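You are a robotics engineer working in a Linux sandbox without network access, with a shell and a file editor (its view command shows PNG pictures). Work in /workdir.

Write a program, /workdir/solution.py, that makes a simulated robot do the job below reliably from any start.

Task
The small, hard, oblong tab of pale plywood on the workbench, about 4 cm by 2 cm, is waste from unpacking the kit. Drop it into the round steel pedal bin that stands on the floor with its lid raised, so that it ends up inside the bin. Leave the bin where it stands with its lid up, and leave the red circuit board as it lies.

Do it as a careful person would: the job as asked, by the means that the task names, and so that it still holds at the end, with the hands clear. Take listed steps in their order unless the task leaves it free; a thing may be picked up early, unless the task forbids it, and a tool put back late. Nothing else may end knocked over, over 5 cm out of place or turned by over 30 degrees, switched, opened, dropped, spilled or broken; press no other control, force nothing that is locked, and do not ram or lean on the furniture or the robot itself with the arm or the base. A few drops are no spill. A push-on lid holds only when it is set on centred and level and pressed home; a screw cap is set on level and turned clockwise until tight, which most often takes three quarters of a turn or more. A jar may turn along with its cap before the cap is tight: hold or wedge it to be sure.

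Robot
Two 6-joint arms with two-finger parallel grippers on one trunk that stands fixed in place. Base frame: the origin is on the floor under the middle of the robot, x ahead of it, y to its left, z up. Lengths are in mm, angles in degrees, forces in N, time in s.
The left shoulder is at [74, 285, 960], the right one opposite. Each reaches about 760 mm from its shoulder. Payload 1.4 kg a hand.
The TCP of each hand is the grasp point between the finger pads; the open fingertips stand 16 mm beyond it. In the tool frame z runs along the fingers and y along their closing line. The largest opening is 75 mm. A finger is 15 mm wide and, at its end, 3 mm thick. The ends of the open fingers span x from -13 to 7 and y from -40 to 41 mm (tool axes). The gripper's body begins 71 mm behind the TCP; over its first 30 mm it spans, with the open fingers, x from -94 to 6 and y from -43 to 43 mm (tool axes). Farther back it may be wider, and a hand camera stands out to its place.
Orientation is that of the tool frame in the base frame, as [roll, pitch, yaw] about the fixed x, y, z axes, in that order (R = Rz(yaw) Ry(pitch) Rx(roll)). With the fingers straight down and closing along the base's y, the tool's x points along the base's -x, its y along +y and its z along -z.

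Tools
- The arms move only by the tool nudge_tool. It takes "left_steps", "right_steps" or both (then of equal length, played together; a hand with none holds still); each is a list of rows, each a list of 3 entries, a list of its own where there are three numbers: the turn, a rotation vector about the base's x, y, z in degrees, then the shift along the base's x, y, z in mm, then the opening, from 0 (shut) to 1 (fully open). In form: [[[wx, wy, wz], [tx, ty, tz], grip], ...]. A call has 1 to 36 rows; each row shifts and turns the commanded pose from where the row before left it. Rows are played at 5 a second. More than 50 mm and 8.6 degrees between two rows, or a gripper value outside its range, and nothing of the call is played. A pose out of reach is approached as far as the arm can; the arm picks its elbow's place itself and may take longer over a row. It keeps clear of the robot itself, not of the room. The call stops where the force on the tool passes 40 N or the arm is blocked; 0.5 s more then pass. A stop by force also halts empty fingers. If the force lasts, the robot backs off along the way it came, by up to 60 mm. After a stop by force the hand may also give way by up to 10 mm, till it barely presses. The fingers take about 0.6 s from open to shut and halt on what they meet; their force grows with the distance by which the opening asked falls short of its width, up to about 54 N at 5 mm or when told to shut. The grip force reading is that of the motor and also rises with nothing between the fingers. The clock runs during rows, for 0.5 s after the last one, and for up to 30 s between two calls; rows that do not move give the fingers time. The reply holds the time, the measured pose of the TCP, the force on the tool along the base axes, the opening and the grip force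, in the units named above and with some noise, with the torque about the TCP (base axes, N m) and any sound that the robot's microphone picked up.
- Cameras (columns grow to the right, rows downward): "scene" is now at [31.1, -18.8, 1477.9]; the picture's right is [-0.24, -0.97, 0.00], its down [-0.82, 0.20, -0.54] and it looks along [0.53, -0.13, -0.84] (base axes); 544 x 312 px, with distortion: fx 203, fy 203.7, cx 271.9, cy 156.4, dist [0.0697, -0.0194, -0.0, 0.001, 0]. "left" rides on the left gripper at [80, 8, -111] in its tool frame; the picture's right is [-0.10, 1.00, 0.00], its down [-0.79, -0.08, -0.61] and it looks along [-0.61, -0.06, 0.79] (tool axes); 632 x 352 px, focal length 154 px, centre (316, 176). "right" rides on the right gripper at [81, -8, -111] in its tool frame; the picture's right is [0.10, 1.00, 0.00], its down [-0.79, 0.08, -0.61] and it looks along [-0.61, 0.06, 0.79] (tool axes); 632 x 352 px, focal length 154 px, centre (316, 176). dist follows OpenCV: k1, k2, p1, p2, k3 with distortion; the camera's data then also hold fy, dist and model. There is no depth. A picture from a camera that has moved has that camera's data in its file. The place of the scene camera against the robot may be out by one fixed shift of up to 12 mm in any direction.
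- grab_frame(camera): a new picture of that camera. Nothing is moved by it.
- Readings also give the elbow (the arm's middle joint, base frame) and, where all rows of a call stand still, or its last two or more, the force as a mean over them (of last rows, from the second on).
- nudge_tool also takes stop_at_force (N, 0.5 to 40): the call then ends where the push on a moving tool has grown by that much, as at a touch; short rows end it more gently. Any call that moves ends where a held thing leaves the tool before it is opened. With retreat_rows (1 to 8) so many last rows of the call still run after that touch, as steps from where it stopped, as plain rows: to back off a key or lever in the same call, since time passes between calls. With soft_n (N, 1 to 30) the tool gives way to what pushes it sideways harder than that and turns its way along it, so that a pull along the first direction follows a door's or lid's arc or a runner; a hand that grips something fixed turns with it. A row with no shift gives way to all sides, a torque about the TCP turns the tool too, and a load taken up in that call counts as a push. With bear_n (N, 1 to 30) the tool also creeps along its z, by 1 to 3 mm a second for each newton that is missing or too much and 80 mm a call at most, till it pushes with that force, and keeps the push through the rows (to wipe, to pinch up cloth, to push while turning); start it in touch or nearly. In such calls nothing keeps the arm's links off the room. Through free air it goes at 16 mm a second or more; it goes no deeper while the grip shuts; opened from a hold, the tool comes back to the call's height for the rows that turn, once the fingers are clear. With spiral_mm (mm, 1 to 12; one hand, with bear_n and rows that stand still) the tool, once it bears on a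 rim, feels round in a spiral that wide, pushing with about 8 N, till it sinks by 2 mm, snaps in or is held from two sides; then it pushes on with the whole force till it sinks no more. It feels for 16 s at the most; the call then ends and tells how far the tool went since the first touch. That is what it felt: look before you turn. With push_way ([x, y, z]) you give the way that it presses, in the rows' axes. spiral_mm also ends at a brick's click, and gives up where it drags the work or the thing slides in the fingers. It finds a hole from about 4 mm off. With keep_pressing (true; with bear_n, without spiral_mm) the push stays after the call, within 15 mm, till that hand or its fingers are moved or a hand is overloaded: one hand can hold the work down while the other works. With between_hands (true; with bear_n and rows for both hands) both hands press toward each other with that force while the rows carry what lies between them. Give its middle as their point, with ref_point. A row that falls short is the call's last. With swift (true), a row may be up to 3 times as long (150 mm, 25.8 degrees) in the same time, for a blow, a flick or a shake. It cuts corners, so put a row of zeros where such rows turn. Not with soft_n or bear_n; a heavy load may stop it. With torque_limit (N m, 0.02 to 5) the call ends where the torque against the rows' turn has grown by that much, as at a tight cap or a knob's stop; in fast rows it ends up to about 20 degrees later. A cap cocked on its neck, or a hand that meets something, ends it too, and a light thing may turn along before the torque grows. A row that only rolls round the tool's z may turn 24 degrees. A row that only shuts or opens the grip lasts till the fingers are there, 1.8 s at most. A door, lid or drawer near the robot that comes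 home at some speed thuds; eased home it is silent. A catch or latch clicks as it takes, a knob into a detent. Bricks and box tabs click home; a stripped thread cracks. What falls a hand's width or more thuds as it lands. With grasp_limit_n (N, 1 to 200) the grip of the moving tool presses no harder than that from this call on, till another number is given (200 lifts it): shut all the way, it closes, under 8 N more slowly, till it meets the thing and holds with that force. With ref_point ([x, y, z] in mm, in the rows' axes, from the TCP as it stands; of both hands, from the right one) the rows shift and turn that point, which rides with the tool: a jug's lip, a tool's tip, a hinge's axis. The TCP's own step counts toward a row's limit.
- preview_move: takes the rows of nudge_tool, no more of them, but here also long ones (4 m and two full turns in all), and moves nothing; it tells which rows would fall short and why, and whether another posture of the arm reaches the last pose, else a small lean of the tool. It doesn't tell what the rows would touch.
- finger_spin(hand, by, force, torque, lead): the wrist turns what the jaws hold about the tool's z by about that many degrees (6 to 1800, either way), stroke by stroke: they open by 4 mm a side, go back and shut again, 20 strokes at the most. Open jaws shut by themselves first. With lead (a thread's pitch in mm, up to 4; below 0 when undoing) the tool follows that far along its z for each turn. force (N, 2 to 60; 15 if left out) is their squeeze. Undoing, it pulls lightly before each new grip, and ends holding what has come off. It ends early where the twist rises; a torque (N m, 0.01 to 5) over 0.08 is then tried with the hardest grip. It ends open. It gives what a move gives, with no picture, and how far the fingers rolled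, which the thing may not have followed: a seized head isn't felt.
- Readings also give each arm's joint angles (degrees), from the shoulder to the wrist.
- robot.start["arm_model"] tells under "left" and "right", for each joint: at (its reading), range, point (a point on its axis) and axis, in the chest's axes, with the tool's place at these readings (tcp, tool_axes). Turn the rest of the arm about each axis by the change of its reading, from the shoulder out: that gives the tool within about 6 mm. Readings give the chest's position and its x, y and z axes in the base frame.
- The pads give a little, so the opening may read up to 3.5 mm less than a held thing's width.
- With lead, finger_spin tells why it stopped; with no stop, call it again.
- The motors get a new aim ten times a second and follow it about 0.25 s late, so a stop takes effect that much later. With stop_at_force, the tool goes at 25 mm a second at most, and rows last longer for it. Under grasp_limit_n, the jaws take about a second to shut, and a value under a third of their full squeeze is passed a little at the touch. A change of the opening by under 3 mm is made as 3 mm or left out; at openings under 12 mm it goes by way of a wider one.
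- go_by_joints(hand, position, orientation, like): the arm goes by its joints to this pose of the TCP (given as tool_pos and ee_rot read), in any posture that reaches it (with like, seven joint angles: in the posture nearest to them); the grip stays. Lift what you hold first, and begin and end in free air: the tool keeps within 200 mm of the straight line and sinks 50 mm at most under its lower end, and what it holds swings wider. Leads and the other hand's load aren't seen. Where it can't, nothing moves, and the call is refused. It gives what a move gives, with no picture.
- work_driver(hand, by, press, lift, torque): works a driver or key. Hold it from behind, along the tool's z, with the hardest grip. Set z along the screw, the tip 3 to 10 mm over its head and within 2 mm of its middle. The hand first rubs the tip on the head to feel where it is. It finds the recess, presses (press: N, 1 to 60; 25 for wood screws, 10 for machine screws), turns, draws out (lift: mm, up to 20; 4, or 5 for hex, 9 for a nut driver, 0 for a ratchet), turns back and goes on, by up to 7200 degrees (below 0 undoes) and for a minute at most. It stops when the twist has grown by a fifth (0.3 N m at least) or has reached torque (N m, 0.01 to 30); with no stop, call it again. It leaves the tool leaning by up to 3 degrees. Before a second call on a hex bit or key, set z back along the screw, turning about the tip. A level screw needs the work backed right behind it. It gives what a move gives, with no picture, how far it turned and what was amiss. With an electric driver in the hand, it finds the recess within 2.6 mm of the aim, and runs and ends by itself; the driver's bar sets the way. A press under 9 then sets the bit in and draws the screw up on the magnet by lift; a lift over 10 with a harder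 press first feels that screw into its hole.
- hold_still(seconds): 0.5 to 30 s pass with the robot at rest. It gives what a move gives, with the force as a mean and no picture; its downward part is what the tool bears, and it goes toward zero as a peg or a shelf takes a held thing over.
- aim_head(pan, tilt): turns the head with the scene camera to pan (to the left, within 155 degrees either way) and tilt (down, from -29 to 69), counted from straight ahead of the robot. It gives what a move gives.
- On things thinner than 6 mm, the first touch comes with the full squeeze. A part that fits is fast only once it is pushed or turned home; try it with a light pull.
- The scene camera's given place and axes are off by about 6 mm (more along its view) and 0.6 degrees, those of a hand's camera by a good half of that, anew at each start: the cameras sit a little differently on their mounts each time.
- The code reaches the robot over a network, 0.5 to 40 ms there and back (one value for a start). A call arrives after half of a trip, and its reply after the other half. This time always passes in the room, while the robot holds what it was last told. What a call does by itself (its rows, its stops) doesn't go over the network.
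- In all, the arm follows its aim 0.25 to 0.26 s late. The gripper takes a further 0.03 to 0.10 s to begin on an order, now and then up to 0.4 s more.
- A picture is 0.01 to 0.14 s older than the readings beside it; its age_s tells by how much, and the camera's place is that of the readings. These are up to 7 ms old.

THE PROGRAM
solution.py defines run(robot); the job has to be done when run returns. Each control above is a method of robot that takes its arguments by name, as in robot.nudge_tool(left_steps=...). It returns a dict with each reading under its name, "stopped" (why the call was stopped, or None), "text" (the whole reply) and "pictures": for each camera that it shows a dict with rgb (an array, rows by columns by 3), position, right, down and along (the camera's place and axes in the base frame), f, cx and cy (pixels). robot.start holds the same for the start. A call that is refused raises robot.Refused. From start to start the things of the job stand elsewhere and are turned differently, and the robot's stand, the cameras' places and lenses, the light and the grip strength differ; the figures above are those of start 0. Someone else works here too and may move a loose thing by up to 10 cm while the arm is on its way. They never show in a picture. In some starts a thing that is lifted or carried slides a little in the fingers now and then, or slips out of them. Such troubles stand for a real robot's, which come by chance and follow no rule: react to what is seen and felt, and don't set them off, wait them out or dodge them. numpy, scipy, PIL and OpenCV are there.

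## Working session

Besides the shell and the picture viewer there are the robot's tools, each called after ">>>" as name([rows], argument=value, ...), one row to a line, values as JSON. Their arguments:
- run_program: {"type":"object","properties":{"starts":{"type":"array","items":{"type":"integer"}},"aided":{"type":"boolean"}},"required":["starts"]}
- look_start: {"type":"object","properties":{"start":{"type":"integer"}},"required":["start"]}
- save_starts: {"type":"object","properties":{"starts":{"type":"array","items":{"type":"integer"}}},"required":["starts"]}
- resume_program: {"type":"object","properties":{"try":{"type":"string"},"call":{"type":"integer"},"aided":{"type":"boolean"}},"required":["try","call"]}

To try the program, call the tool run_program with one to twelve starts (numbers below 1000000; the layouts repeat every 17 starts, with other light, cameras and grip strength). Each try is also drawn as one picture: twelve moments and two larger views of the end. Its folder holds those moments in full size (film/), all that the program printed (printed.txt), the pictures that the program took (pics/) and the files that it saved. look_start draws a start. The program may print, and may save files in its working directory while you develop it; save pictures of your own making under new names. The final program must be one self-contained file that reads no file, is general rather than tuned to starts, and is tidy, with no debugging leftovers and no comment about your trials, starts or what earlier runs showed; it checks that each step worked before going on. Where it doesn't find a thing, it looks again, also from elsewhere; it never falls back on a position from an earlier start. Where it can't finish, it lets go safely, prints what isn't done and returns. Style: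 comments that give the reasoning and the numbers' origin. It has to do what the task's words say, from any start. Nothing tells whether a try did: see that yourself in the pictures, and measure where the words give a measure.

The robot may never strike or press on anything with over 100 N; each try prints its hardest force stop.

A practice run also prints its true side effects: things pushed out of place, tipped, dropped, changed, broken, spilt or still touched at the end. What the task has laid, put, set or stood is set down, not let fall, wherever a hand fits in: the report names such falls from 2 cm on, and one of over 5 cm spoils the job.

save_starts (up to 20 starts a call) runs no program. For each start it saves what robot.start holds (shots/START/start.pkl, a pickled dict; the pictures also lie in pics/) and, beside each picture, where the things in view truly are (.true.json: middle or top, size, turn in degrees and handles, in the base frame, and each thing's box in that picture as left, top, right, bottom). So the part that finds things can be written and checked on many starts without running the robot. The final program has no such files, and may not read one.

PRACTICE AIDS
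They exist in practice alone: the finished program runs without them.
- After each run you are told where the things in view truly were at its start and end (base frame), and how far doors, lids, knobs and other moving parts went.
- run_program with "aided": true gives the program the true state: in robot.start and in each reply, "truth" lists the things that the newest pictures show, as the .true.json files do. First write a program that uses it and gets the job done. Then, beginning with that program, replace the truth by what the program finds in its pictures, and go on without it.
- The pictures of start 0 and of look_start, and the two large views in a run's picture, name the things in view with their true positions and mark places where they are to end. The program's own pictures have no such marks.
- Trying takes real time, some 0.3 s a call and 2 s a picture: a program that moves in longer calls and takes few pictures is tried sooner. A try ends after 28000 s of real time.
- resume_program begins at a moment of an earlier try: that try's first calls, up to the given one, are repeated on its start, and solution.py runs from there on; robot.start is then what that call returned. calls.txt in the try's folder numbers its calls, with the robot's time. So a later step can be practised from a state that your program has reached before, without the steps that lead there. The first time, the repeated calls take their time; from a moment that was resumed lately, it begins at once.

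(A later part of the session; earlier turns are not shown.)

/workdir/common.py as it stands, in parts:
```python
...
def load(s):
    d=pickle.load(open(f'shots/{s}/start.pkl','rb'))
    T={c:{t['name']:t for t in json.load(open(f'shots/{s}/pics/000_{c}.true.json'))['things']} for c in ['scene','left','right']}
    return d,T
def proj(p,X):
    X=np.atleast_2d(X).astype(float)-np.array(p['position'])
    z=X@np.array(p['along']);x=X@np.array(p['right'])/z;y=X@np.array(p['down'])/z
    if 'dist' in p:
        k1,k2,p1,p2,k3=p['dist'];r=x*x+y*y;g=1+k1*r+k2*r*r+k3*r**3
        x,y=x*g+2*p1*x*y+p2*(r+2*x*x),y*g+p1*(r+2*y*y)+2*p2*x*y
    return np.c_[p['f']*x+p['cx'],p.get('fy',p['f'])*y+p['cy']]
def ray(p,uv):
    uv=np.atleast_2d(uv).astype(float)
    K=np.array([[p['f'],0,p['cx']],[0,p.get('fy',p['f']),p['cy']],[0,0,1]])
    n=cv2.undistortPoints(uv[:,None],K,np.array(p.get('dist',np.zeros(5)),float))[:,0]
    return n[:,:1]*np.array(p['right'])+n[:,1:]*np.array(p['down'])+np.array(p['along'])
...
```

>>> run_program(starts=[17,20,22,24,26,27,29,30], aided=true)

```text
start 17: the program ran to its end; ended at 27 s after 27 calls; force stops 0; side effects: ply spacer was dropped, not set down; picture: runs/011_start17/film.png
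truly, at the start (base frame, mm): plywood spacer middle [514.0, -68.0, 762.0], turned -85.0 degrees; pedal bin middle [435.0, -324.0, 172.0], turned -13.0 degrees; heater board middle [483.0, 113.0, 761.0], turned -171.0 degrees
truly, at the end (base frame, mm): plywood spacer middle [442.0, -324.0, 26.0], turned -179.0 degrees; pedal bin middle [435.0, -324.0, 172.0], turned -13.0 degrees; heater board middle [483.0, 113.0, 761.0], turned -171.0 degrees; pedal bin lid middle [469.0, -180.0, 474.0], turned to 94.0 degrees (shut 0.0, open 94.0); hot plate dial middle [692.0, -22.0, 812.0], turned to 0.0 degrees (shut 0.0, open 240.0); brass wool tip cleaner middle [685.0, 355.0, 781.0], turned -90.0 degrees; solder wick reel middle [683.0, 244.0, 764.0], turned -80.0 degrees
truly, parts that move: hot plate dial turns from 0 (shut) to 240 (open) degrees: 0 at the start, 0 to 0 on the way, 0 at the end; pedal bin lid turns from 0 (shut) to 94 (open) degrees: 94 at the start, 94 to 94 on the way, 94 at the end; hot plate switch slides from 0 (shut) to 12 (open) mm: 0 at the start, 0 to 0 on the way, 0 at the end
close [512.4, -70.5, 777.2] 20.4 None
lift [510.4, -72.0, 832.7] 20.4 None
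  tab [511.0, -69.0, 816.0] -84.0 1 in tool [ 1. -1. 17.]
carry [437.1, -319.9, 856.0] 20.4 None
  tab [441.0, -319.0, 842.0] -177.0 1 in tool [-0.  1. 15.]
lower [433.6, -325.1, 656.1] 20.4 None
  tab [438.0, -324.0, 643.0] -179.0 1 in tool [-1.  1. 14.]
lower [437.2, -324.3, 559.4] 20.4 None
  tab [442.0, -324.0, 547.0] -179.0 1 in tool [-1.  0. 13.]
  tab [442.0, -324.0, 26.0] -179.0 0 in tool [137.   3. 516.]

start 20: the program ran to its end; ended at 23 s after 26 calls; force stops 0; side effects: ply spacer was dropped, not set down; picture: runs/011_start20/film.png
truly, at the start (base frame, mm): plywood spacer middle [508.0, -98.0, 762.0], turned 152.0 degrees; pedal bin middle [459.0, -371.0, 172.0], turned 97.0 degrees; heater board middle [584.0, 79.0, 761.0], turned 173.0 degrees
truly, at the end (base frame, mm): plywood spacer middle [461.0, -370.0, 26.0], turned -175.0 degrees; pedal bin middle [459.0, -371.0, 172.0], turned 97.0 degrees; heater board middle [584.0, 79.0, 761.0], turned 173.0 degrees; pedal bin lid middle [312.0, -389.0, 474.0], turned to 94.0 degrees (shut 0.0, open 94.0)
truly, parts that move: hot plate dial turns from 0 (shut) to 240 (open) degrees: 0 at the start, 0 to 0 on the way, 0 at the end; hot plate switch slides from 0 (shut) to 12 (open) mm: 0 at the start, 0 to 0 on the way, 0 at the end; pedal bin lid turns from 0 (shut) to 94 (open) degrees: 94 at the start, 94 to 94 on the way, 94 at the end
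close [509.9, -94.3, 777.0] 20.3 None
  tab [510.0, -93.0, 763.0] 154.0 1 in tool [ 2.  1. 14.]
lift [502.5, -97.4, 832.6] 20.3 None
  tab [502.0, -96.0, 817.0] 154.0 3 in tool [ 2.  1. 15.]
carry [464.2, -367.6, 858.3] 20.3 None
  tab [465.0, -368.0, 846.0] -178.0 9 in tool [ 3. -1. 12.]
lower [455.7, -369.7, 656.2] 20.3 None
  tab [457.0, -369.0, 644.0] -178.0 9 in tool [ 2.  1. 12.]
lower [460.6, -371.6, 560.0] 20.3 None
  tab [462.0, -371.0, 548.0] -178.0 9 in tool [ 2.  1. 12.]
  tab [461.0, -370.0, 26.0] -175.0 0 in tool [141.   1. 515.]

start 22: the program ran to its end; ended at 22 s after 26 calls; force stops 0; side effects: ply spacer was dropped, not set down; picture: runs/011_start22/film.png
truly, at the start (base frame, mm): plywood spacer middle [483.0, -31.0, 762.0], turned 145.0 degrees; pedal bin middle [467.0, -325.0, 172.0], turned -58.0 degrees; heater board middle [511.0, 247.0, 761.0], turned -39.0 degrees
truly, at the end (base frame, mm): plywood spacer middle [471.0, -328.0, 26.0], turned 179.0 degrees; pedal bin middle [467.0, -325.0, 172.0], turned -58.0 degrees; heater board middle [511.0, 247.0, 761.0], turned -39.0 degrees; pedal bin lid middle [593.0, -248.0, 474.0], turned to 94.0 degrees (shut 0.0, open 94.0)
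truly, parts that move: hot plate dial turns from 0 (shut) to 240 (open) degrees: 0 at the start, 0 to 0 on the way, 0 at the end; hot plate switch slides from 0 (shut) to 12 (open) mm: 0 at the start, 0 to 0 on the way, 0 at the end; pedal bin lid turns from 0 (shut) to 94 (open) degrees: 94 at the start, 94 to 94 on the way, 94 at the end
close [482.0, -32.6, 776.9] 20.4 None
  tab [482.0, -34.0, 763.0] 145.0 0 in tool [ 2. -1. 14.]
lift [482.6, -32.0, 831.0] 20.4 None
  tab [481.0, -33.0, 816.0] 144.0 1 in tool [ 3. -1. 15.]
carry [469.2, -322.2, 856.6] 20.4 None
  tab [470.0, -321.0, 844.0] 180.0 7 in tool [ 2.  1. 12.]
lower [463.5, -325.7, 654.8] 20.4 None
  tab [466.0, -325.0, 642.0] 180.0 7 in tool [ 1.  1. 13.]
lower [470.5, -326.3, 564.4] 20.4 None
  tab [473.0, -328.0, 552.0] 179.0 7 in tool [ 1. -2. 13.]
  tab [471.0, -328.0, 26.0] 179.0 0 in tool [145.   2. 519.]

start 24: the program ran to its end; ended at 23 s after 26 calls; force stops 0; side effects: none; picture: runs/011_start24/film.png
truly, at the start (base frame, mm): plywood spacer middle [497.0, 10.0, 762.0], turned 71.0 degrees; pedal bin middle [515.0, -256.0, 172.0], turned 122.0 degrees; heater board middle [636.0, 167.0, 761.0], turned 35.0 degrees; brass wool tip cleaner middle [785.0, 455.0, 781.0], turned -90.0 degrees; solder wick reel middle [783.0, 344.0, 764.0], turned -80.0 degrees
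truly, at the end (base frame, mm): plywood spacer middle [564.0, 23.0, 762.0], turned 75.0 degrees; pedal bin middle [515.0, -256.0, 172.0], turned 122.0 degrees; heater board middle [636.0, 167.0, 761.0], turned 35.0 degrees; pedal bin lid middle [390.0, -335.0, 474.0], turned to 94.0 degrees (shut 0.0, open 94.0); brass wool tip cleaner middle [785.0, 455.0, 781.0], turned -90.0 degrees; hot plate dial middle [792.0, 78.0, 812.0], turned to 0.0 degrees (shut 0.0, open 240.0); solder wick reel middle [783.0, 344.0, 764.0], turned -80.0 degrees
truly, parts that move: hot plate dial turns from 0 (shut) to 240 (open) degrees: 0 at the start, 0 to 0 on the way, 0 at the end; hot plate switch slides from 0 (shut) to 12 (open) mm: 0 at the start, 0 to 0 on the way, 0 at the end; pedal bin lid turns from 0 (shut) to 94 (open) degrees: 94 at the start, 94 to 94 on the way, 94 at the end
  tab [558.0, 21.0, 762.0] 74.0 0 in tool [-20. -58.  45.]
  tab [564.0, 23.0, 762.0] 75.0 0 in tool [-29. -62.  32.]
close [496.1, 7.0, 781.7] 0.0 None
lift [491.1, 2.8, 835.3] 0.0 None
carry [515.4, -250.7, 853.3] 0.0 None
lower [515.7, -260.6, 659.1] 0.0 None
lower [515.3, -256.6, 562.4] 0.0 None

start 26: the program ran to its end; ended at 23 s after 27 calls; force stops 0; side effects: ply spacer was dropped, not set down; picture: runs/011_start26/film.png
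truly, at the start (base frame, mm): plywood spacer middle [522.0, -15.0, 762.0], turned 107.0 degrees; pedal bin middle [442.0, -216.0, 172.0], turned -139.0 degrees; heater board middle [606.0, 152.0, 761.0], turned -114.0 degrees
truly, at the end (base frame, mm): plywood spacer middle [451.0, -220.0, 26.0], turned 95.0 degrees; pedal bin middle [442.0, -216.0, 172.0], turned -139.0 degrees; heater board middle [606.0, 152.0, 761.0], turned -114.0 degrees; pedal bin lid middle [540.0, -327.0, 474.0], turned to 94.0 degrees (shut 0.0, open 94.0); hot plate dial middle [742.0, 28.0, 812.0], turned to 0.0 degrees (shut 0.0, open 240.0); hot plate switch middle [726.0, 110.0, 812.0], slid to 0.0 (shut 0.0, open 12.0)
truly, parts that move: hot plate dial turns from 0 (shut) to 240 (open) degrees: 0 at the start, 0 to 0 on the way, 0 at the end; hot plate switch slides from 0 (shut) to 12 (open) mm: 0 at the start, 0 to 0 on the way, 0 at the end; pedal bin lid turns from 0 (shut) to 94 (open) degrees: 94 at the start, 94 to 94 on the way, 94 at the end
close [516.4, -10.3, 780.7] 40.6 None
  tab [523.0, -12.0, 764.0] 113.0 2 in tool [ 0. -4. 18.]
lift [510.9, -17.8, 833.3] 40.6 None
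  tab [517.0, -20.0, 814.0] 113.0 4 in tool [ 1. -4. 20.]
carry [446.6, -221.0, 858.0] 40.6 None
  tab [451.0, -223.0, 841.0] 94.0 6 in tool [ 0. -2. 18.]
lower [439.0, -219.2, 657.0] 40.6 None
  tab [445.0, -222.0, 642.0] 95.0 5 in tool [-2. -3. 16.]
lower [445.3, -217.6, 560.5] 40.6 None
  tab [451.0, -220.0, 545.0] 95.0 5 in tool [-1. -2. 16.]
  tab [451.0, -220.0, 26.0] 95.0 0 in tool [136.  -4. 516.]

start 27: the program ran to its end; ended at 25 s after 26 calls; force stops 0; side effects: none; picture: runs/011_start27/film.png
truly, at the start (base frame, mm): plywood spacer middle [399.0, -27.0, 762.0], turned 110.0 degrees; pedal bin middle [428.0, -360.0, 172.0], turned -83.0 degrees; heater board middle [434.0, 239.0, 761.0], turned -151.0 degrees; brass wool tip cleaner middle [685.0, 405.0, 781.0], turned -90.0 degrees; solder wick reel middle [683.0, 294.0, 764.0], turned -80.0 degrees
truly, at the end (base frame, mm): plywood spacer middle [423.0, 59.0, 762.0], turned 108.0 degrees; pedal bin middle [428.0, -360.0, 172.0], turned -83.0 degrees; heater board middle [434.0, 239.0, 761.0], turned -151.0 degrees; pedal bin lid middle [575.0, -343.0, 474.0], turned to 94.0 degrees (shut 0.0, open 94.0); brass wool tip cleaner middle [685.0, 405.0, 781.0], turned -90.0 degrees; solder wick reel middle [683.0, 294.0, 764.0], turned -80.0 degrees
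truly, parts that move: hot plate dial turns from 0 (shut) to 240 (open) degrees: 0 at the start, 0 to 0 on the way, 0 at the end; hot plate switch slides from 0 (shut) to 12 (open) mm: 0 at the start, 0 to 0 on the way, 0 at the end; pedal bin lid turns from 0 (shut) to 94 (open) degrees: 94 at the start, 94 to 94 on the way, 94 at the end
  tab [423.0, 59.0, 762.0] 108.0 0 in tool [-70. -47.  43.]
close [394.3, -28.5, 776.1] 0.0 None
lift [398.5, -28.2, 835.2] 0.0 None
carry [427.1, -357.4, 855.5] 0.0 None
lower [428.7, -360.1, 657.8] 0.0 None
lower [430.8, -359.6, 557.9] 0.0 None

start 29: the program ran to its end; ended at 25 s after 27 calls; force stops 0; side effects: none; picture: runs/011_start29/film.png
truly, at the start (base frame, mm): plywood spacer middle [556.0, -45.0, 762.0], turned -41.0 degrees; pedal bin middle [397.0, -164.0, 172.0], turned -174.0 degrees; heater board middle [578.0, 123.0, 761.0], turned -113.0 degrees
truly, at the end (base frame, mm): plywood spacer middle [643.0, -49.0, 762.0], turned -48.0 degrees; pedal bin middle [397.0, -164.0, 172.0], turned -174.0 degrees; heater board middle [578.0, 123.0, 761.0], turned -113.0 degrees; pedal bin lid middle [411.0, -311.0, 474.0], turned to 94.0 degrees (shut 0.0, open 94.0); hot plate dial middle [742.0, 28.0, 812.0], turned to 0.0 degrees (shut 0.0, open 240.0)
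truly, parts that move: hot plate dial turns from 0 (shut) to 240 (open) degrees: 0 at the start, 0 to 0 on the way, 0 at the end; hot plate switch slides from 0 (shut) to 12 (open) mm: 0 at the start, 0 to 0 on the way, 0 at the end; pedal bin lid turns from 0 (shut) to 94 (open) degrees: 94 at the start, 94 to 94 on the way, 94 at the end
  tab [596.0, -47.0, 763.0] -43.0 0 in tool [ -4. -29.  49.]
  tab [643.0, -49.0, 762.0] -48.0 0 in tool [-43. -67.  38.]
close [554.2, -42.2, 776.0] 0.0 None
lift [549.0, -46.4, 829.6] 0.0 None
carry [403.1, -217.1, 860.6] 0.0 None
lower [392.9, -222.7, 653.2] 0.0 None
lower [399.7, -219.9, 561.6] 0.0 None

start 30: the program ran to its end; ended at 23 s after 26 calls; force stops 0; side effects: ply spacer was dropped, not set down; picture: runs/011_start30/film.png
truly, at the start (base frame, mm): plywood spacer middle [459.0, -71.0, 762.0], turned 167.0 degrees; pedal bin middle [530.0, -380.0, 172.0], turned -175.0 degrees; heater board middle [611.0, 47.0, 761.0], turned 6.0 degrees; brass wool tip cleaner middle [735.0, 355.0, 781.0], turned -90.0 degrees; solder wick reel middle [733.0, 244.0, 764.0], turned -80.0 degrees; iron rest middle [790.0, 435.0, 793.0], turned -90.0 degrees
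truly, at the end (base frame, mm): plywood spacer middle [528.0, -378.0, 26.0], turned -179.0 degrees; pedal bin middle [530.0, -380.0, 172.0], turned -175.0 degrees; heater board middle [611.0, 47.0, 761.0], turned 6.0 degrees; brass wool tip cleaner middle [735.0, 355.0, 781.0], turned -90.0 degrees; pedal bin lid middle [542.0, -528.0, 474.0], turned to 94.0 degrees (shut 0.0, open 94.0); solder wick reel middle [733.0, 244.0, 764.0], turned -80.0 degrees; hot plate dial middle [742.0, -22.0, 812.0], turned to 0.0 degrees (shut 0.0, open 240.0); iron rest middle [790.0, 435.0, 793.0], turned -90.0 degrees
truly, parts that move: hot plate dial turns from 0 (shut) to 240 (open) degrees: 0 at the start, 0 to 0 on the way, 0 at the end; hot plate switch slides from 0 (shut) to 12 (open) mm: 0 at the start, 0 to 0 on the way, 0 at the end; pedal bin lid turns from 0 (shut) to 94 (open) degrees: 94 at the start, 94 to 94 on the way, 94 at the end
close [461.0, -65.5, 777.4] 20.6 None
lift [455.4, -70.2, 835.7] 20.6 None
  tab [453.0, -76.0, 820.0] 167.0 2 in tool [ 1. -6. 16.]
carry [529.5, -381.3, 863.5] 20.6 None
  tab [528.0, -379.0, 847.0] -180.0 14 in tool [ 6.  2. 15.]
lower [533.9, -378.4, 649.8] 20.6 None
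  tab [532.0, -378.0, 633.0] -179.0 13 in tool [ 6.  0. 16.]
lower [531.2, -379.6, 559.5] 20.6 None
  tab [531.0, -377.0, 543.0] -179.0 13 in tool [ 4.  3. 16.]
  tab [528.0, -378.0, 26.0] -179.0 0 in tool [142.   1. 515.]
```

```bash
cd /workdir && cat >> common.py <<'E'
def logs(pattern='runs/011_*'):
    for d in sorted(glob.glob(pattern)):
        try: L=pickle.load(open(d+'/log.pkl','rb'))
        except Exception: continue
        k=0
        for e in L:
            if e[0]=='pic':
                for c,p in e[1]['pictures'].items():
                    yield d,k,c,p,e[2],{t['name']:t for t in e[1].get('truth',[])}
                k+=1
E
cat > e4.py <<'E'
from common import *
import time
def segments(p):
    g=cv2.cvtColor(p['rgb'],cv2.COLOR_RGB2GRAY)
    g=(255*(g/255.)**0.6).astype(np.uint8)
    L=cv2.createLineSegmentDetector().detect(g)[0][:,0].astype(float)
    n=np.hypot(L[:,0]-L[:,2],L[:,1]-L[:,3]);L=L[n>20];n=n[n>20]
    return L,n
def level(p,own=None):
    L,n=segments(p)
    mid=(L[:,:2]+L[:,2:])/2
    if own is not None:
        k=~own(mid);L=L[k];n=n[k]
    a,b=ray(p,L[:,:2]+.5),ray(p,L[:,2:]+.5)
    a/=np.linalg.norm(a,axis=1)[:,None];b/=np.linalg.norm(b,axis=1)[:,None]
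    N=np.cross(a,b);N/=np.linalg.norm(N,axis=1)[:,None]
    w=np.minimum(n,150.)
    g=np.radians(np.arange(-9,9.1,1.5))
    W=np.stack(np.meshgrid(g,g,g),-1).reshape(-1,3)
    M=Rot.from_rotvec(W).as_matrix()
    E=np.abs(np.einsum('kij,nj->kni',M,N)).min(2)
    sc=(w*np.exp(-.5*(E/np.radians(1.2))**2)).sum(1)
    R=M[sc.argmax()]
    for s in (1.5,1,.7,.5,.5,.4,.4):
        X=N@R.T;k=np.abs(X).argmin(1);e=X[np.arange(len(X)),k]
        J=np.cross(X,np.eye(3)[k]);ww=(w/50)**2/(1+(e/np.radians(s))**2)**2
        H=J.T@(J*ww[:,None])
        R=Rot.from_rotvec(-np.linalg.solve(H+1e-3*np.eye(3),J.T@(ww*e))).as_matrix()@R
    return R,np.sqrt(np.diag(np.linalg.inv(H+1e-6*np.eye(3))))*.4
own=lambda m:(m[:,1]>150)&(np.abs(m[:,0]-316)<np.minimum(120,45+(m[:,1]-150)*1.3))
def fix(p,R,tcp):
    q=dict(p)
    for k in('right','down','along'):q[k]=R@p[k]
    q['position']=tcp+R@(p['position']-tcp);return q
if __name__=='__main__':
  for d,k,c,p,rd,T in logs('runs/011_start[12][79]'):
    if c!='right':continue
    t0=time.time();R,sd=level(p,own);dt=time.time()-t0
    q=fix(p,R,np.array(rd['right_tool_pos']));o=[]
    for n in('plywood spacer','heater board'):
        if n in T and 'box' in T[n]:
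            b=T[n]['box'];uv=np.array([(b[0]+b[2])/2,(b[1]+b[3])/2])
            a=np.radians(T[n]['yaw']);u=np.array([np.cos(a),np.sin(a),0]);v=np.array([-u[1],u[0],0]);s=np.array(T[n]['size'])/2
            C=np.array([T[n]['centre']+i*s[0]*u+j*s[1]*v+[0,0,l*s[2]] for i in(-1,1) for j in(-1,1) for l in(-1,1)])
            f=lambda p:((proj(p,C).max(0)+proj(p,C).min(0))/2-uv).round(1).tolist()
            o.append((n[:3],f(p),f(q)))
    print(d[-2:],k,Rot.from_matrix(R).as_rotvec(degrees=True).round(1),sd.round(2),o)
E
python3 e4.py
```

```text
17 0 [ 0.6 -0.9  1.8] [0.26 0.12 0.07] []
17 2 [ 0.5 -0.8  1.8] [0.21 0.12 0.06] []
17 3 [ 0.4 -0.5  1.6] [0.06 0.14 0.07] []
17 4 [ 0.4 -0.4  1.8] [0.06 0.13 0.09] []
17 5 [ 0.5 -0.7  1.8] [0.06 0.13 0.08] []
17 6 [ 0.3 -0.6  1.8] [0.06 0.12 0.08] []
17 8 [ 0.4 -0.5  1.8] [0.06 0.12 0.08] []
17 9 [ 0.5 -0.3  1.8] [0.06 0.14 0.1 ] []
17 10 [ 0.4 -0.7  2.2] [0.26 0.1  0.08] []
17 12 [ 0.1 -0.6  2.2] [0.27 0.07 0.13] []
17 13 [ 0.1 -0.5  1.9] [0.14 0.11 0.18] []
17 14 [ 0.1 -0.7  2. ] [0.11 0.11 0.21] []
27 0 [ 0.1 -2.7  1.9] [0.43 0.17 0.11] []
27 2 [ 0.3 -2.6  1.9] [0.42 0.16 0.1 ] []
27 3 [ 1.6 -0.9  1.7] [0.08 0.21 0.1 ] []
27 4 [ 1.6 -1.5  1.9] [0.06 0.18 0.11] []
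27 5 [ 1.7 -1.6  1.8] [0.07 0.23 0.11] []
27 6 [ 1.6 -1.5  1.7] [0.08 0.29 0.12] []
27 8 [ 1.7 -1.7  1.8] [0.07 0.27 0.12] []
27 9 [ 1.7 -1.8  1.9] [0.07 0.22 0.11] []
27 10 [-0.1 -2.4  2.1] [0.19 0.08 0.08] []
27 12 [-0.5 -2.3  2. ] [0.13 0.06 0.11] []
27 13 [-0.4 -2.3  1.8] [0.09 0.07 0.11] []
27 14 [-0.3 -2.4  1.9] [0.08 0.07 0.1 ] []
29 0 [-0.9 -1.5 -1.4] [0.23 0.15 0.07] []
29 2 [-0.4 -1.3 -1.5] [0.23 0.15 0.07] []
29 3 [-0.5 -0.4 -1.9] [0.09 0.13 0.07] []
29 4 [-0.6 -0.5 -1.9] [0.12 0.2  0.08] []
29 5 [-0.5 -0.5 -1.8] [0.1  0.14 0.08] []
29 6 [-0.4 -0.5 -1.8] [0.09 0.13 0.08] []
29 8 [-0.3 -0.4 -1.5] [0.09 0.13 0.08] []
29 9 [-0.5 -0.4 -1.6] [0.09 0.13 0.07] []
29 10 [ 6.8 -8.3  3.9] [0.25 0.29 0.2 ] []
29 12 [-0.3 -1.2 -1.3] [0.08 0.1  0.14] []
29 13 [-0.3 -1.1 -1.6] [0.08 0.09 0.16] []
29 14 [-0.2 -1.2 -1.7] [0.08 0.09 0.16] []
```

```bash
cd /workdir && cat > e5.py <<'E'
from e4 import *
A=[]
for s in range(17):
  d,TT=load(s)
  for c in ('right','left'):
    p=d['pictures'][c];T=TT[c];R,sd=level(p,own)
    q=fix(p,R,np.array(d[c+'_tool_pos']));o=[]
    for n in('plywood spacer','heater board'):
        if n in T and 'box' in T[n]:
            b=T[n]['box'];uv=np.array([(b[0]+b[2])/2,(b[1]+b[3])/2])
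            a=np.radians(T[n]['yaw']);u=np.array([np.cos(a),np.sin(a),0]);v=np.array([-u[1],u[0],0]);z=np.array(T[n]['size'])/2
            C=np.array([T[n]['centre']+i*z[0]*u+j*z[1]*v+[0,0,l*z[2]] for i in(-1,1) for j in(-1,1) for l in(-1,1)])
            f=lambda p:((proj(p,C).max(0)+proj(p,C).min(0))/2-uv).round(1).tolist()
            o.append((n[:3],f(p),f(q)));A.append(f(p)+f(q))
    if c=='right':print(s,Rot.from_matrix(R).as_rotvec(degrees=True).round(1),sd.round(2),o)
A=np.array(A);print(np.median(A,0),np.median(np.abs(A),0))
E
python3 e5.py
```

```text
0 [ 1.1 -1.   1.2] [0.26 0.13 0.07] [('hea', [6.5, 1.7], [0.1, 0.1])]
1 [2.1 1.3 0.9] [0.29 0.17 0.13] [('ply', [8.4, 0.3], [1.9, 0.2]), ('hea', [14.1, 1.1], [2.7, 0.4])]
2 [ 0.8  0.2 -2.2] [0.37 0.23 0.15] [('ply', [-3.5, 6.5], [-0.7, 1.3]), ('hea', [-4.7, 7.8], [0.3, 1.9])]
3 [-1.9 -1.3  1.7] [0.22 0.15 0.07] [('ply', [-1.6, -0.9], [-0.6, 0.1]), ('hea', [0.0, -2.1], [0.3, 0.7])]
4 [-1.6  4.  -1. ] [0.25 0.19 0.07] [('ply', [-4.6, -7.6], [0.5, 1.0]), ('hea', [-5.0, -6.9], [1.9, 1.3])]
5 [ 1.4 -1.  -0.1] [0.29 0.19 0.14] [('ply', [4.0, 5.1], [0.8, 1.3]), ('hea', [8.2, 6.7], [1.2, 0.9])]
6 [-1.  -3.8  0.9] [0.17 0.16 0.1 ] [('ply', [0.8, 2.4], [0.2, -1.6]), ('hea', [1.9, 1.7], [-0.7, -1.7])]
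7 [-0.4  1.8  2.7] [0.46 0.22 0.19] [('ply', [5.6, -6.3], [1.2, 0.8]), ('hea', [7.5, -7.1], [1.5, 0.9])]
8 [-1.   0.8  2.9] [0.23 0.18 0.07] [('ply', [2.5, -3.0], [-1.1, 2.6]), ('hea', [8.6, -7.5], [1.4, 2.2])]
9 [-1.2  0.8  4.5] [0.34 0.12 0.08] [('hea', [1.0, -6.1], [-7.3, 2.5])]
10 [ 0.3 -2.5  2.2] [0.33 0.13 0.09] [('ply', [2.6, -3.4], [-3.5, -1.3]), ('hea', [12.8, -6.0], [-2.1, -2.0])]
11 [-0.9 -1.6  0.4] [0.28 0.15 0.08] [('ply', [-0.9, 3.6], [0.2, 1.9]), ('hea', [-0.0, 2.1], [2.1, 2.0])]
12 [-0.8 -1.9 -0.9] [0.2  0.18 0.1 ] [('hea', [-6.8, 3.3], [-2.9, -0.1])]
13 [-2.   2.6  0.7] [0.16 0.13 0.07] [('ply', [-4.9, -7.0], [-2.7, 0.2]), ('hea', [-15.8, -5.4], [-13.1, 3.7])]
14 [ 0.5  0.9 -0.4] [0.22 0.15 0.07] [('ply', [0.5, 0.7], [0.2, 1.3]), ('hea', [0.5, 1.9], [0.2, 1.6])]
15 [-2.   0.1  0.8] [0.18 0.14 0.08] [('ply', [-1.4, -2.8], [1.3, 0.9]), ('hea', [-3.2, -5.3], [1.5, 1.2])]
16 [ 0.5 -2.2  0.6] [0.23 0.17 0.11] [('ply', [0.7, 3.5], [-2.3, -0.7]), ('hea', [1.6, 3.4], [-2.5, -0.3])]
[ 0.75 -0.4  -0.65  0.6 ] [4.95 3.   2.1  0.9 ]
```

>>> save_starts(starts=[100,101,102,103,104,105,106,107,108,109,110,111,112,113,114,115,116,117,118,119])

```text
shots/100: start.pkl, pics/000_scene.true.json, pics/000_right.true.json, pics/000_left.true.json
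shots/101: start.pkl, pics/000_scene.true.json, pics/000_right.true.json, pics/000_left.true.json
shots/102: start.pkl, pics/000_scene.true.json, pics/000_right.true.json, pics/000_left.true.json
shots/103: start.pkl, pics/000_scene.true.json, pics/000_right.true.json, pics/000_left.true.json
shots/104: start.pkl, pics/000_scene.true.json, pics/000_right.true.json, pics/000_left.true.json
shots/105: start.pkl, pics/000_scene.true.json, pics/000_right.true.json, pics/000_left.true.json
shots/106: start.pkl, pics/000_scene.true.json, pics/000_right.true.json, pics/000_left.true.json
shots/107: start.pkl, pics/000_scene.true.json, pics/000_right.true.json, pics/000_left.true.json
shots/108: start.pkl, pics/000_scene.true.json, pics/000_right.true.json, pics/000_left.true.json
shots/109: start.pkl, pics/000_scene.true.json, pics/000_right.true.json, pics/000_left.true.json
shots/110: start.pkl, pics/000_scene.true.json, pics/000_right.true.json, pics/000_left.true.json
shots/111: start.pkl, pics/000_scene.true.json, pics/000_right.true.json, pics/000_left.true.json
shots/112: start.pkl, pics/000_scene.true.json, pics/000_right.true.json, pics/000_left.true.json
shots/113: start.pkl, pics/000_scene.true.json, pics/000_right.true.json, pics/000_left.true.json
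shots/114: start.pkl, pics/000_scene.true.json, pics/000_right.true.json, pics/000_left.true.json
shots/115: start.pkl, pics/000_scene.true.json, pics/000_right.true.json, pics/000_left.true.json
shots/116: start.pkl, pics/000_scene.true.json, pics/000_right.true.json, pics/000_left.true.json
shots/117: start.pkl, pics/000_scene.true.json, pics/000_right.true.json, pics/000_left.true.json
shots/118: start.pkl, pics/000_scene.true.json, pics/000_right.true.json, pics/000_left.true.json
shots/119: start.pkl, pics/000_scene.true.json, pics/000_right.true.json, pics/000_left.true.json
```

>>> save_starts(starts=[120,121,122,123,124,125,126,127,128,129,130,131,132,133,134,135,136,137,138,139])

```text
shots/120: start.pkl, pics/000_scene.true.json, pics/000_right.true.json, pics/000_left.true.json
shots/121: start.pkl, pics/000_scene.true.json, pics/000_right.true.json, pics/000_left.true.json
shots/122: start.pkl, pics/000_scene.true.json, pics/000_right.true.json, pics/000_left.true.json
shots/123: start.pkl, pics/000_scene.true.json, pics/000_right.true.json, pics/000_left.true.json
shots/124: start.pkl, pics/000_scene.true.json, pics/000_right.true.json, pics/000_left.true.json
shots/125: start.pkl, pics/000_scene.true.json, pics/000_right.true.json, pics/000_left.true.json
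shots/126: start.pkl, pics/000_scene.true.json, pics/000_right.true.json, pics/000_left.true.json
shots/127: start.pkl, pics/000_scene.true.json, pics/000_right.true.json, pics/000_left.true.json
shots/128: start.pkl, pics/000_scene.true.json, pics/000_right.true.json, pics/000_left.true.json
shots/129: start.pkl, pics/000_scene.true.json, pics/000_right.true.json, pics/000_left.true.json
shots/130: start.pkl, pics/000_scene.true.json, pics/000_right.true.json, pics/000_left.true.json
shots/131: start.pkl, pics/000_scene.true.json, pics/000_right.true.json, pics/000_left.true.json
shots/132: start.pkl, pics/000_scene.true.json, pics/000_right.true.json, pics/000_left.true.json
shots/133: start.pkl, pics/000_scene.true.json, pics/000_right.true.json, pics/000_left.true.json
shots/134: start.pkl, pics/000_scene.true.json, pics/000_right.true.json, pics/000_left.true.json
shots/135: start.pkl, pics/000_scene.true.json, pics/000_right.true.json, pics/000_left.true.json
shots/136: start.pkl, pics/000_scene.true.json, pics/000_right.true.json, pics/000_left.true.json
shots/137: start.pkl, pics/000_scene.true.json, pics/000_right.true.json, pics/000_left.true.json
shots/138: start.pkl, pics/000_scene.true.json, pics/000_right.true.json, pics/000_left.true.json
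shots/139: start.pkl, pics/000_scene.true.json, pics/000_right.true.json, pics/000_left.true.json
```

```bash
cd /workdir && cat > e6.py <<'E'
from common import *
def top(p,z,x0,x1,y0,y1,st):
    X,Y=np.meshgrid(np.arange(x1,x0,-st),np.arange(y1,y0,-st),indexing='ij')
    uv=proj(p,np.c_[X.ravel(),Y.ravel(),np.full(X.size,z)]).astype(np.float32).reshape(*X.shape,2)-.5
    return cv2.remap(p['rgb'],uv[...,0],uv[...,1],cv2.INTER_LINEAR)
ims=[]
for s in [1,2,4,9,10,12,13,15,16,114,131,104]:
    d,T=load(s);im=top(d['pictures']['scene'],760,150,850,-550,350,2.).copy()
    b=T['right']['pedal bin'];c=b['centre']
    cv2.circle(im,(int((350-c[1])/2),int((850-c[0])/2)),62,(255,255,0),1)
    a=np.radians(b['yaw']+90);cv2.circle(im,(int((350-c[1]-148*np.sin(a))/2),int((850-c[0]-148*np.cos(a))/2)),4,(255,255,0),1)
    cv2.putText(im,str(s),(3,18),0,.6,(255,0,0),2);ims.append(im)
cv2.imwrite('pics/m.png',np.vstack([np.hstack(ims[i:i+4]) for i in range(0,12,4)])[...,::-1])
for s in list(range(0,17))+list(range(100,140,3)):
    d,T=load(s);t=T['scene']['plywood spacer']
    if 'box' not in t: continue
    b=t['box'];im=d['pictures']['scene']['rgb'].astype(float)
    P=im[b[1]:b[3]+1,b[0]:b[2]+1].reshape(-1,3);y=np.log(P[:,0]/P[:,2]);bg=np.median(im[b[1]-8:b[3]+8,b[0]-14:b[0]-4].reshape(-1,3),0)
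    f=P[np.argsort(y)[-8:]].mean(0);print(s,f.round(),bg,np.log(f/bg).round(2),end=' | ' if s%2 else '\n')
E
python3 e6.py
```

```text
0 [123. 127. 104.] [55.  59.5 62. ] [0.81 0.76 0.52]
1 [137. 135. 112.] [182. 192. 192.] [-0.29 -0.35 -0.54] | 2 [134. 137. 110.] [183. 202. 195.] [-0.31 -0.39 -0.57]
3 [110. 109.  83.] [141. 150. 140.] [-0.25 -0.32 -0.52] | 4 [136. 142. 119.] [174. 197. 202.] [-0.25 -0.32 -0.53]
5 [143. 142. 116.] [178.  190.5 187. ] [-0.22 -0.3  -0.48] | 6 [134. 134. 109.] [165.5 180.  178. ] [-0.21 -0.29 -0.49]
7 [133. 132. 109.] [170. 184. 185.] [-0.25 -0.33 -0.53] | 8 [141. 134. 106.] [182. 185. 175.] [-0.25 -0.32 -0.5 ]
9 [105. 102.  85.] [46. 46. 47.] [0.83 0.8  0.59] | 10 [121. 125. 101.] [155. 172. 167.] [-0.25 -0.32 -0.5 ]
11 [161. 162. 130.] [202. 219. 207.] [-0.23 -0.3  -0.46] | 12 [118. 117.  92.] [56. 57. 57.] [0.75 0.72 0.48]
13 [126. 122.  99.] [163. 172. 168.] [-0.26 -0.34 -0.53] | 14 [160. 152. 120.] [200. 204. 193.] [-0.22 -0.3  -0.48]
15 [97. 89. 67.] [57.5 55.  53. ] [0.53 0.49 0.24] | 16 [90. 91. 71.] [187.  199.5 199. ] [-0.73 -0.79 -1.03]
100 [139. 139. 109.] [173. 185. 177.] [-0.22 -0.29 -0.49]
103 [158. 155. 126.] [197. 208. 200.] [-0.22 -0.29 -0.46] | 106 [140. 144. 121.] [176. 192. 191.] [-0.23 -0.29 -0.46]
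109 [143. 136. 112.] [176. 182. 181.] [-0.21 -0.29 -0.48] | 112 [154. 156. 130.] [123.5 138.  136.5] [ 0.22  0.12 -0.05]
115 [122. 122. 103.] [53. 55. 60.] [0.83 0.79 0.54] | 118 [118. 118.  97.] [155. 168. 168.] [-0.28 -0.35 -0.55]
121 [166. 159. 132.] [200. 210. 203.] [-0.19 -0.28 -0.43] | 124 [130. 128. 106.] [170. 181. 178.] [-0.27 -0.34 -0.52]
127 [146. 150. 128.] [183.5 204.  206. ] [-0.23 -0.31 -0.48] | 130 [123. 118.  98.] [152.5 160.  160. ] [-0.22 -0.3  -0.49]
133 [128. 127. 103.] [160. 173. 171.] [-0.22 -0.31 -0.51] | 139 [144. 143. 120.] [182. 194. 195.] [-0.23 -0.31 -0.49] | 
```

View /workdir/pics/m.png

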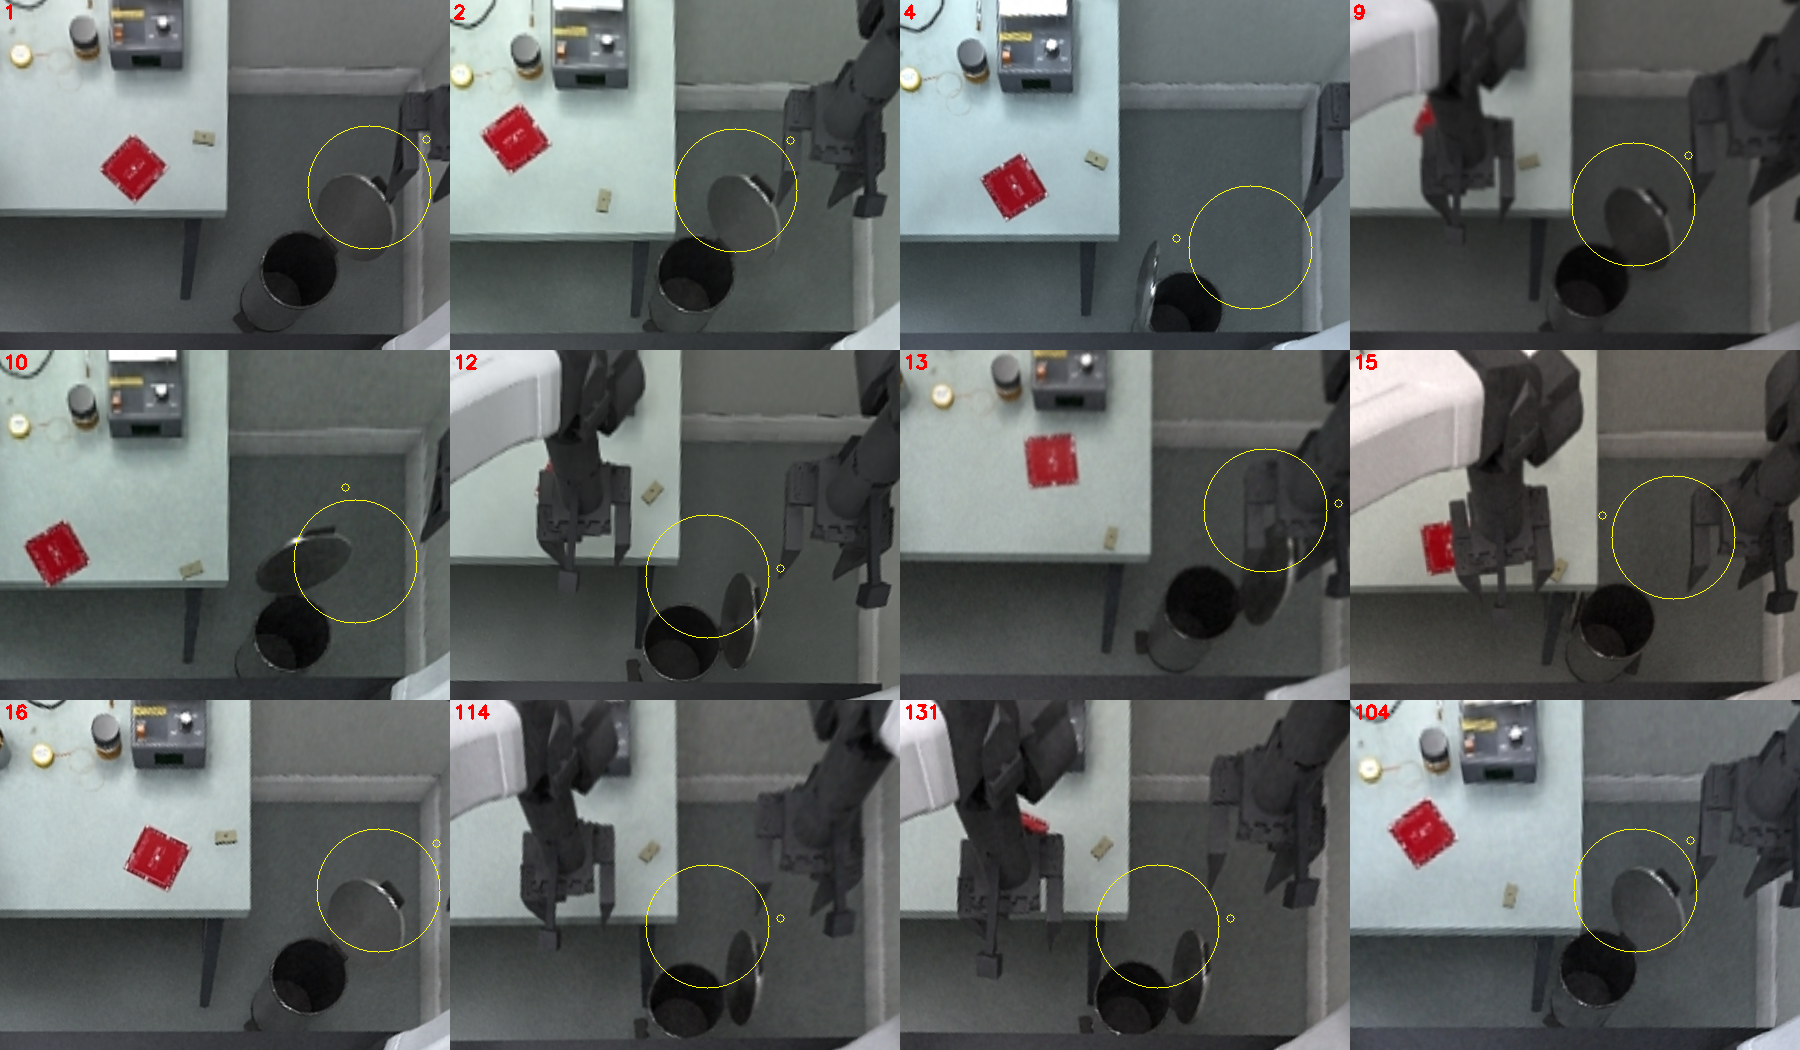

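```bash
cd /workdir && mkdir -p parts && cat > parts/p1_view.py <<'E'
# ---------------------------------------------------------------- pictures

def unit(v):
    return v / np.linalg.norm(v, axis=-1, keepdims=True)


def way(heading):
    """Level unit vector(s) for heading(s) in degrees."""
    a = np.radians(heading)
    return np.stack([np.cos(a), np.sin(a), np.zeros_like(a)], -1)


def wrap(angle, period):
    return (angle + period / 2) % period - period / 2


def level_grid(middle, half, step):
    """Points of a level square round middle: rows run along x, columns along y."""
    ticks = np.arange(-half, half + step / 2, step)
    dx, dy = np.meshgrid(ticks, ticks, indexing="ij")
    return np.stack([dx, dy, np.zeros_like(dx)], -1) + middle


class View:
    """A picture with its camera; looks up what the picture shows at points of the room."""

    def __init__(self, picture):
        self.rgb = np.asarray(picture["rgb"])
        self.origin = np.array(picture["position"], float)
        self.axes = np.array([picture[k] for k in ("right", "down", "along")], float)
        # OpenCV counts from the first pixel's middle, the camera data from its corner.
        self.lens = np.array([[picture["f"], 0, picture["cx"] - 0.5],
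                              [0, picture.get("fy", picture["f"]), picture["cy"] - 0.5],
                              [0, 0, 1]])
        self.dist = np.array(picture.get("dist", np.zeros(5)), float)
        self.blind = np.zeros(self.rgb.shape[:2], bool)

    def pixels(self, points):
        q = (points - self.origin) @ self.axes.T
        x, y = (q[..., k] / np.maximum(q[..., 2], 1e-3) for k in (0, 1))
        r = x * x + y * y
        k1, k2, p1, p2, k3 = self.dist
        gain = 1 + k1 * r + k2 * r ** 2 + k3 * r ** 3
        u = x * gain + 2 * p1 * x * y + p2 * (r + 2 * x * x)
        v = y * gain + 2 * p2 * x * y + p1 * (r + 2 * y * y)
        uv = np.stack([u, v], -1) * np.diag(self.lens)[:2] + self.lens[:2, 2]
        # Far outside the picture the lens polynomial folds back into it.
        uv[(q[..., 2] < 1) | (gain < 0.85) | (r > 25)] = -1e3
        return uv

    def sample(self, image, points):
        """The image's values at a 2-D array of points; NaN outside the picture."""
        uv = self.pixels(points).astype(np.float32)
        return cv2.remap(image.astype(np.float32), uv, None, cv2.INTER_LINEAR,
                         borderMode=cv2.BORDER_CONSTANT, borderValue=(np.nan,) * 4)

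    def shade(self):
        """Log brightness, so that differences are contrasts whatever the exposure."""
        # The 8 grey levels added keep the grain in black places from counting as contrast.
        shade = np.log(cv2.GaussianBlur(self.rgb.mean(2), (0, 0), 0.6) + 8)
        shade[self.blind] = np.nan
        return shade

    def mask_own_hand(self, tcp, frame):
        outline = self.pixels(tcp + HAND_OUTLINE @ frame.T)
        mask = np.zeros(self.blind.shape, np.uint8)
        cv2.fillConvexPoly(mask, cv2.convexHull(outline.round().astype(np.int32)), 1)
        self.blind = mask > 0

    def turn_about(self, pivot, turn):
        self.origin = pivot + turn @ (self.origin - pivot)
        self.axes = self.axes @ turn.T

    def edge_planes(self):
        """For each straight edge of 20 px or more: the normal of its plane of sight, its length."""
        # Gamma 0.6 brings out the edges in the shade under the bench.
        grey = (255 * (self.rgb.mean(2) / 255) ** 0.6).astype(np.uint8)
        found = cv2.createLineSegmentDetector().detect(grey)[0]
        if found is None:
            return np.zeros((0, 3)), np.zeros(0)
        ends = found.reshape(-1, 2, 2).astype(float)
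        length = np.linalg.norm(ends[:, 0] - ends[:, 1], axis=1)
        u, v = ends.mean(1).astype(int).T
        keep = (length >= 20) & ~self.blind[v, u]
        flat = cv2.undistortPoints(ends.reshape(-1, 1, 2), self.lens, self.dist).reshape(-1, 2, 2)
        rays = flat @ self.axes[:2] + self.axes[2]
        # The cap keeps a single long edge from outvoting all the others.
        return unit(np.cross(rays[:, 0], rays[:, 1]))[keep], np.minimum(length[keep], 150)


def room_axes(scene):
    """The directions (rows) along which most edges of the room run: two level, one plumb."""
    normals, length = scene.edge_planes()
    headings = np.arange(-45, 45, 0.25)
    off = np.minimum(abs(way(headings) @ normals.T), abs(way(headings + 90) @ normals.T))
    votes = np.exp(-0.5 * (off / np.radians(1)) ** 2) @ length
    heading = headings[votes.argmax()]
    return np.array([way(heading), way(heading + 90), UP])


def true_turn(view, room, expected):
    """The turn that lays the edges in a hand picture along the room's axes.

    The hand truly lies 2 to 6 degrees from where it is read. Walls, skirting and
    furniture are square, so their edges tell by how much, to about half a degree.
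    """
    normals, length = view.edge_planes()
    if len(length) < 8:
        return expected
    ticks = np.arange(-7.5, 7.6, 1.5)
    offsets = np.stack(np.meshgrid(ticks, ticks, ticks), -1).reshape(-1, 3)
    turns = Rotation.from_rotvec(offsets, degrees=True).as_matrix() @ expected
    off = abs(room @ turns @ normals.T).min(1)
    votes = np.exp(-0.5 * (off / np.radians(1.2)) ** 2) @ length
    # Of two readings of the edges that fit alike, the one nearer the expected turn wins.
    turn = turns[(votes * np.exp(-0.5 * (offsets ** 2).sum(1) / 9.0 ** 2)).argmax()]
    for spread in np.radians([1.5, 1.0, 0.7, 0.5, 0.5, 0.4, 0.4]):
        turned = normals @ turn.T
        axis = room[abs(turned @ room.T).argmin(1)]
        miss = (turned * axis).sum(1)
        slope = np.cross(turned, axis)
        weight = (length / 50) ** 2 / (1 + (miss / spread) ** 2) ** 2
        step = np.linalg.solve(slope.T @ (slope * weight[:, None]) + 0.05 * np.eye(3),
                               -slope.T @ (weight * miss))
        turn = Rotation.from_rotvec(step).as_matrix() @ turn
    return turn
E
cat > dev.py <<'E'
from common import *
from scipy.spatial.transform import Rotation
UP=np.array([0,0,1.])
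HAND_OUTLINE=np.array([(x,s*y,z) for x,y,z in [(0,44,20),(25,25,18),(8,62,-65),(-10,50,-150),(-44,50,-170)] for s in(-1,1)],float)
exec(open('parts/p1_view.py').read())
def pose(rd,h='right'): return np.array(rd[h+'_tool_pos']),Rot.from_euler('xyz',rd[h+'_ee_rot'],degrees=True).as_matrix()
def handview(p,rd,room=np.eye(3),exp=np.eye(3)):
    v=View(p);t,R=pose(rd);v.mask_own_hand(t,R);v.turn=true_turn(v,room,exp);v.turn_about(t,v.turn);return v
def lidpts(c,phi,r=128,d=148,z=474,n=48):
    a=np.linspace(0,2*np.pi,n,endpoint=False)[:,None];u=way(phi);w=way(phi+90.);up=UP*np.cos(.07)+u*np.sin(.07)
    return np.r_[c[:2],z]+d*u+r*(np.cos(a)*w+np.sin(a)*up)
E
cat > e7.py <<'E'
from dev import *
print([ (s,round(np.degrees(np.arctan2(*room_axes(View(load(s)[0]['pictures']['scene']))[0,1::-1])),2)) for s in list(range(17))+list(range(100,140))])
ims=[];prof=[]
for d,k,c,p,rd,T in logs():
    if c!='right':continue
    v=handview(p,rd)
    if k==10:print(d,Rot.from_matrix(v.turn).as_rotvec(degrees=True).round(1))
    if k==13 or (k==10 and d[-2:] in('29',)):
        b=T['pedal bin'];im=p['rgb'].copy();im=(255*(im/255.)**.7).astype(np.uint8);im[v.blind]//=2
        for P in(np.r_[b['centre'][:2],345]+125*way(np.arange(0,360,10.)),lidpts(b['centre'],b['yaw']+90.)):
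            for u in v.pixels(P): cv2.circle(im,tuple(u.round().astype(int).tolist()),1,(255,255,0),-1)
        ims.append(im[:,66:566])
        r=np.arange(90,150,3.);prof.append(np.nanmedian(v.sample(v.shade(),np.r_[b['centre'][:2],345]+r[:,None,None]*way(np.arange(0,360,5.))),1))
cv2.imwrite('pics/m.png',np.vstack([np.hstack(ims[i:i+3]) for i in range(0,9,3)])[...,::-1])
print(r,np.mean(prof,0).round(2))
E
python3 e7.py
```

```text
[(0, np.float64(-0.5)), (1, np.float64(-0.25)), (2, np.float64(0.25)), (3, np.float64(0.5)), (4, np.float64(0.25)), (5, np.float64(0.0)), (6, np.float64(-0.5)), (7, np.float64(0.0)), (8, np.float64(-0.5)), (9, np.float64(-0.75)), (10, np.float64(0.25)), (11, np.float64(0.0)), (12, np.float64(-0.5)), (13, np.float64(-0.5)), (14, np.float64(-0.25)), (15, np.float64(0.5)), (16, np.float64(0.0)), (100, np.float64(0.25)), (101, np.float64(-0.75)), (102, np.float64(0.25)), (103, np.float64(0.0)), (104, np.float64(0.0)), (105, np.float64(-0.5)), (106, np.float64(0.5)), (107, np.float64(0.75)), (108, np.float64(0.0)), (109, np.float64(0.0)), (110, np.float64(0.25)), (111, np.float64(-0.5)), (112, np.float64(0.75)), (113, np.float64(0.0)), (114, np.float64(0.5)), (115, np.float64(0.0)), (116, np.float64(-0.25)), (117, np.float64(-0.5)), (118, np.float64(0.25)), (119, np.float64(0.75)), (120, np.float64(-0.5)), (121, np.float64(-0.5)), (122, np.float64(0.25)), (123, np.float64(0.0)), (124, np.float64(0.5)), (125, np.float64(0.0)), (126, np.float64(-0.5)), (127, np.float64(-0.5)), (128, np.float64(0.25)), (129, np.float64(-0.25)), (130, np.float64(0.0)), (131, np.float64(-0.5)), (132, np.float64(-0.25)), (133, np.float64(0.5)), (134, np.float64(0.0)), (135, np.float64(0.0)), (136, np.float64(-0.25)), (137, np.float64(-0.25)), (138, np.float64(0.0)),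 (139, np.float64(0.0))]
runs/011_start17 [ 0.3 -0.7  2.2]
runs/011_start20 [-1.8 -0.5  1.3]
runs/011_start22 [ 1.9 -1.2  0. ]
runs/011_start24 [-0.9  2.3  2.8]
runs/011_start26 [-2.8  1.3  4.4]
runs/011_start27 [-0.  -2.4  2.1]
runs/011_start29 [-0.1 -1.1 -1.4]
runs/011_start30 [-0.7  2.7  0.4]
[ 90.  93.  96.  99. 102. 105. 108. 111. 114. 117. 120. 123. 126. 129.
 132. 135. 138. 141. 144. 147.] [3.27 3.27 3.28 3.29 3.31 3.31 3.31 3.35 3.63 4.21 4.53 4.52 4.52 4.54
 4.54 4.54 4.54 4.55 4.54 4.55]
```

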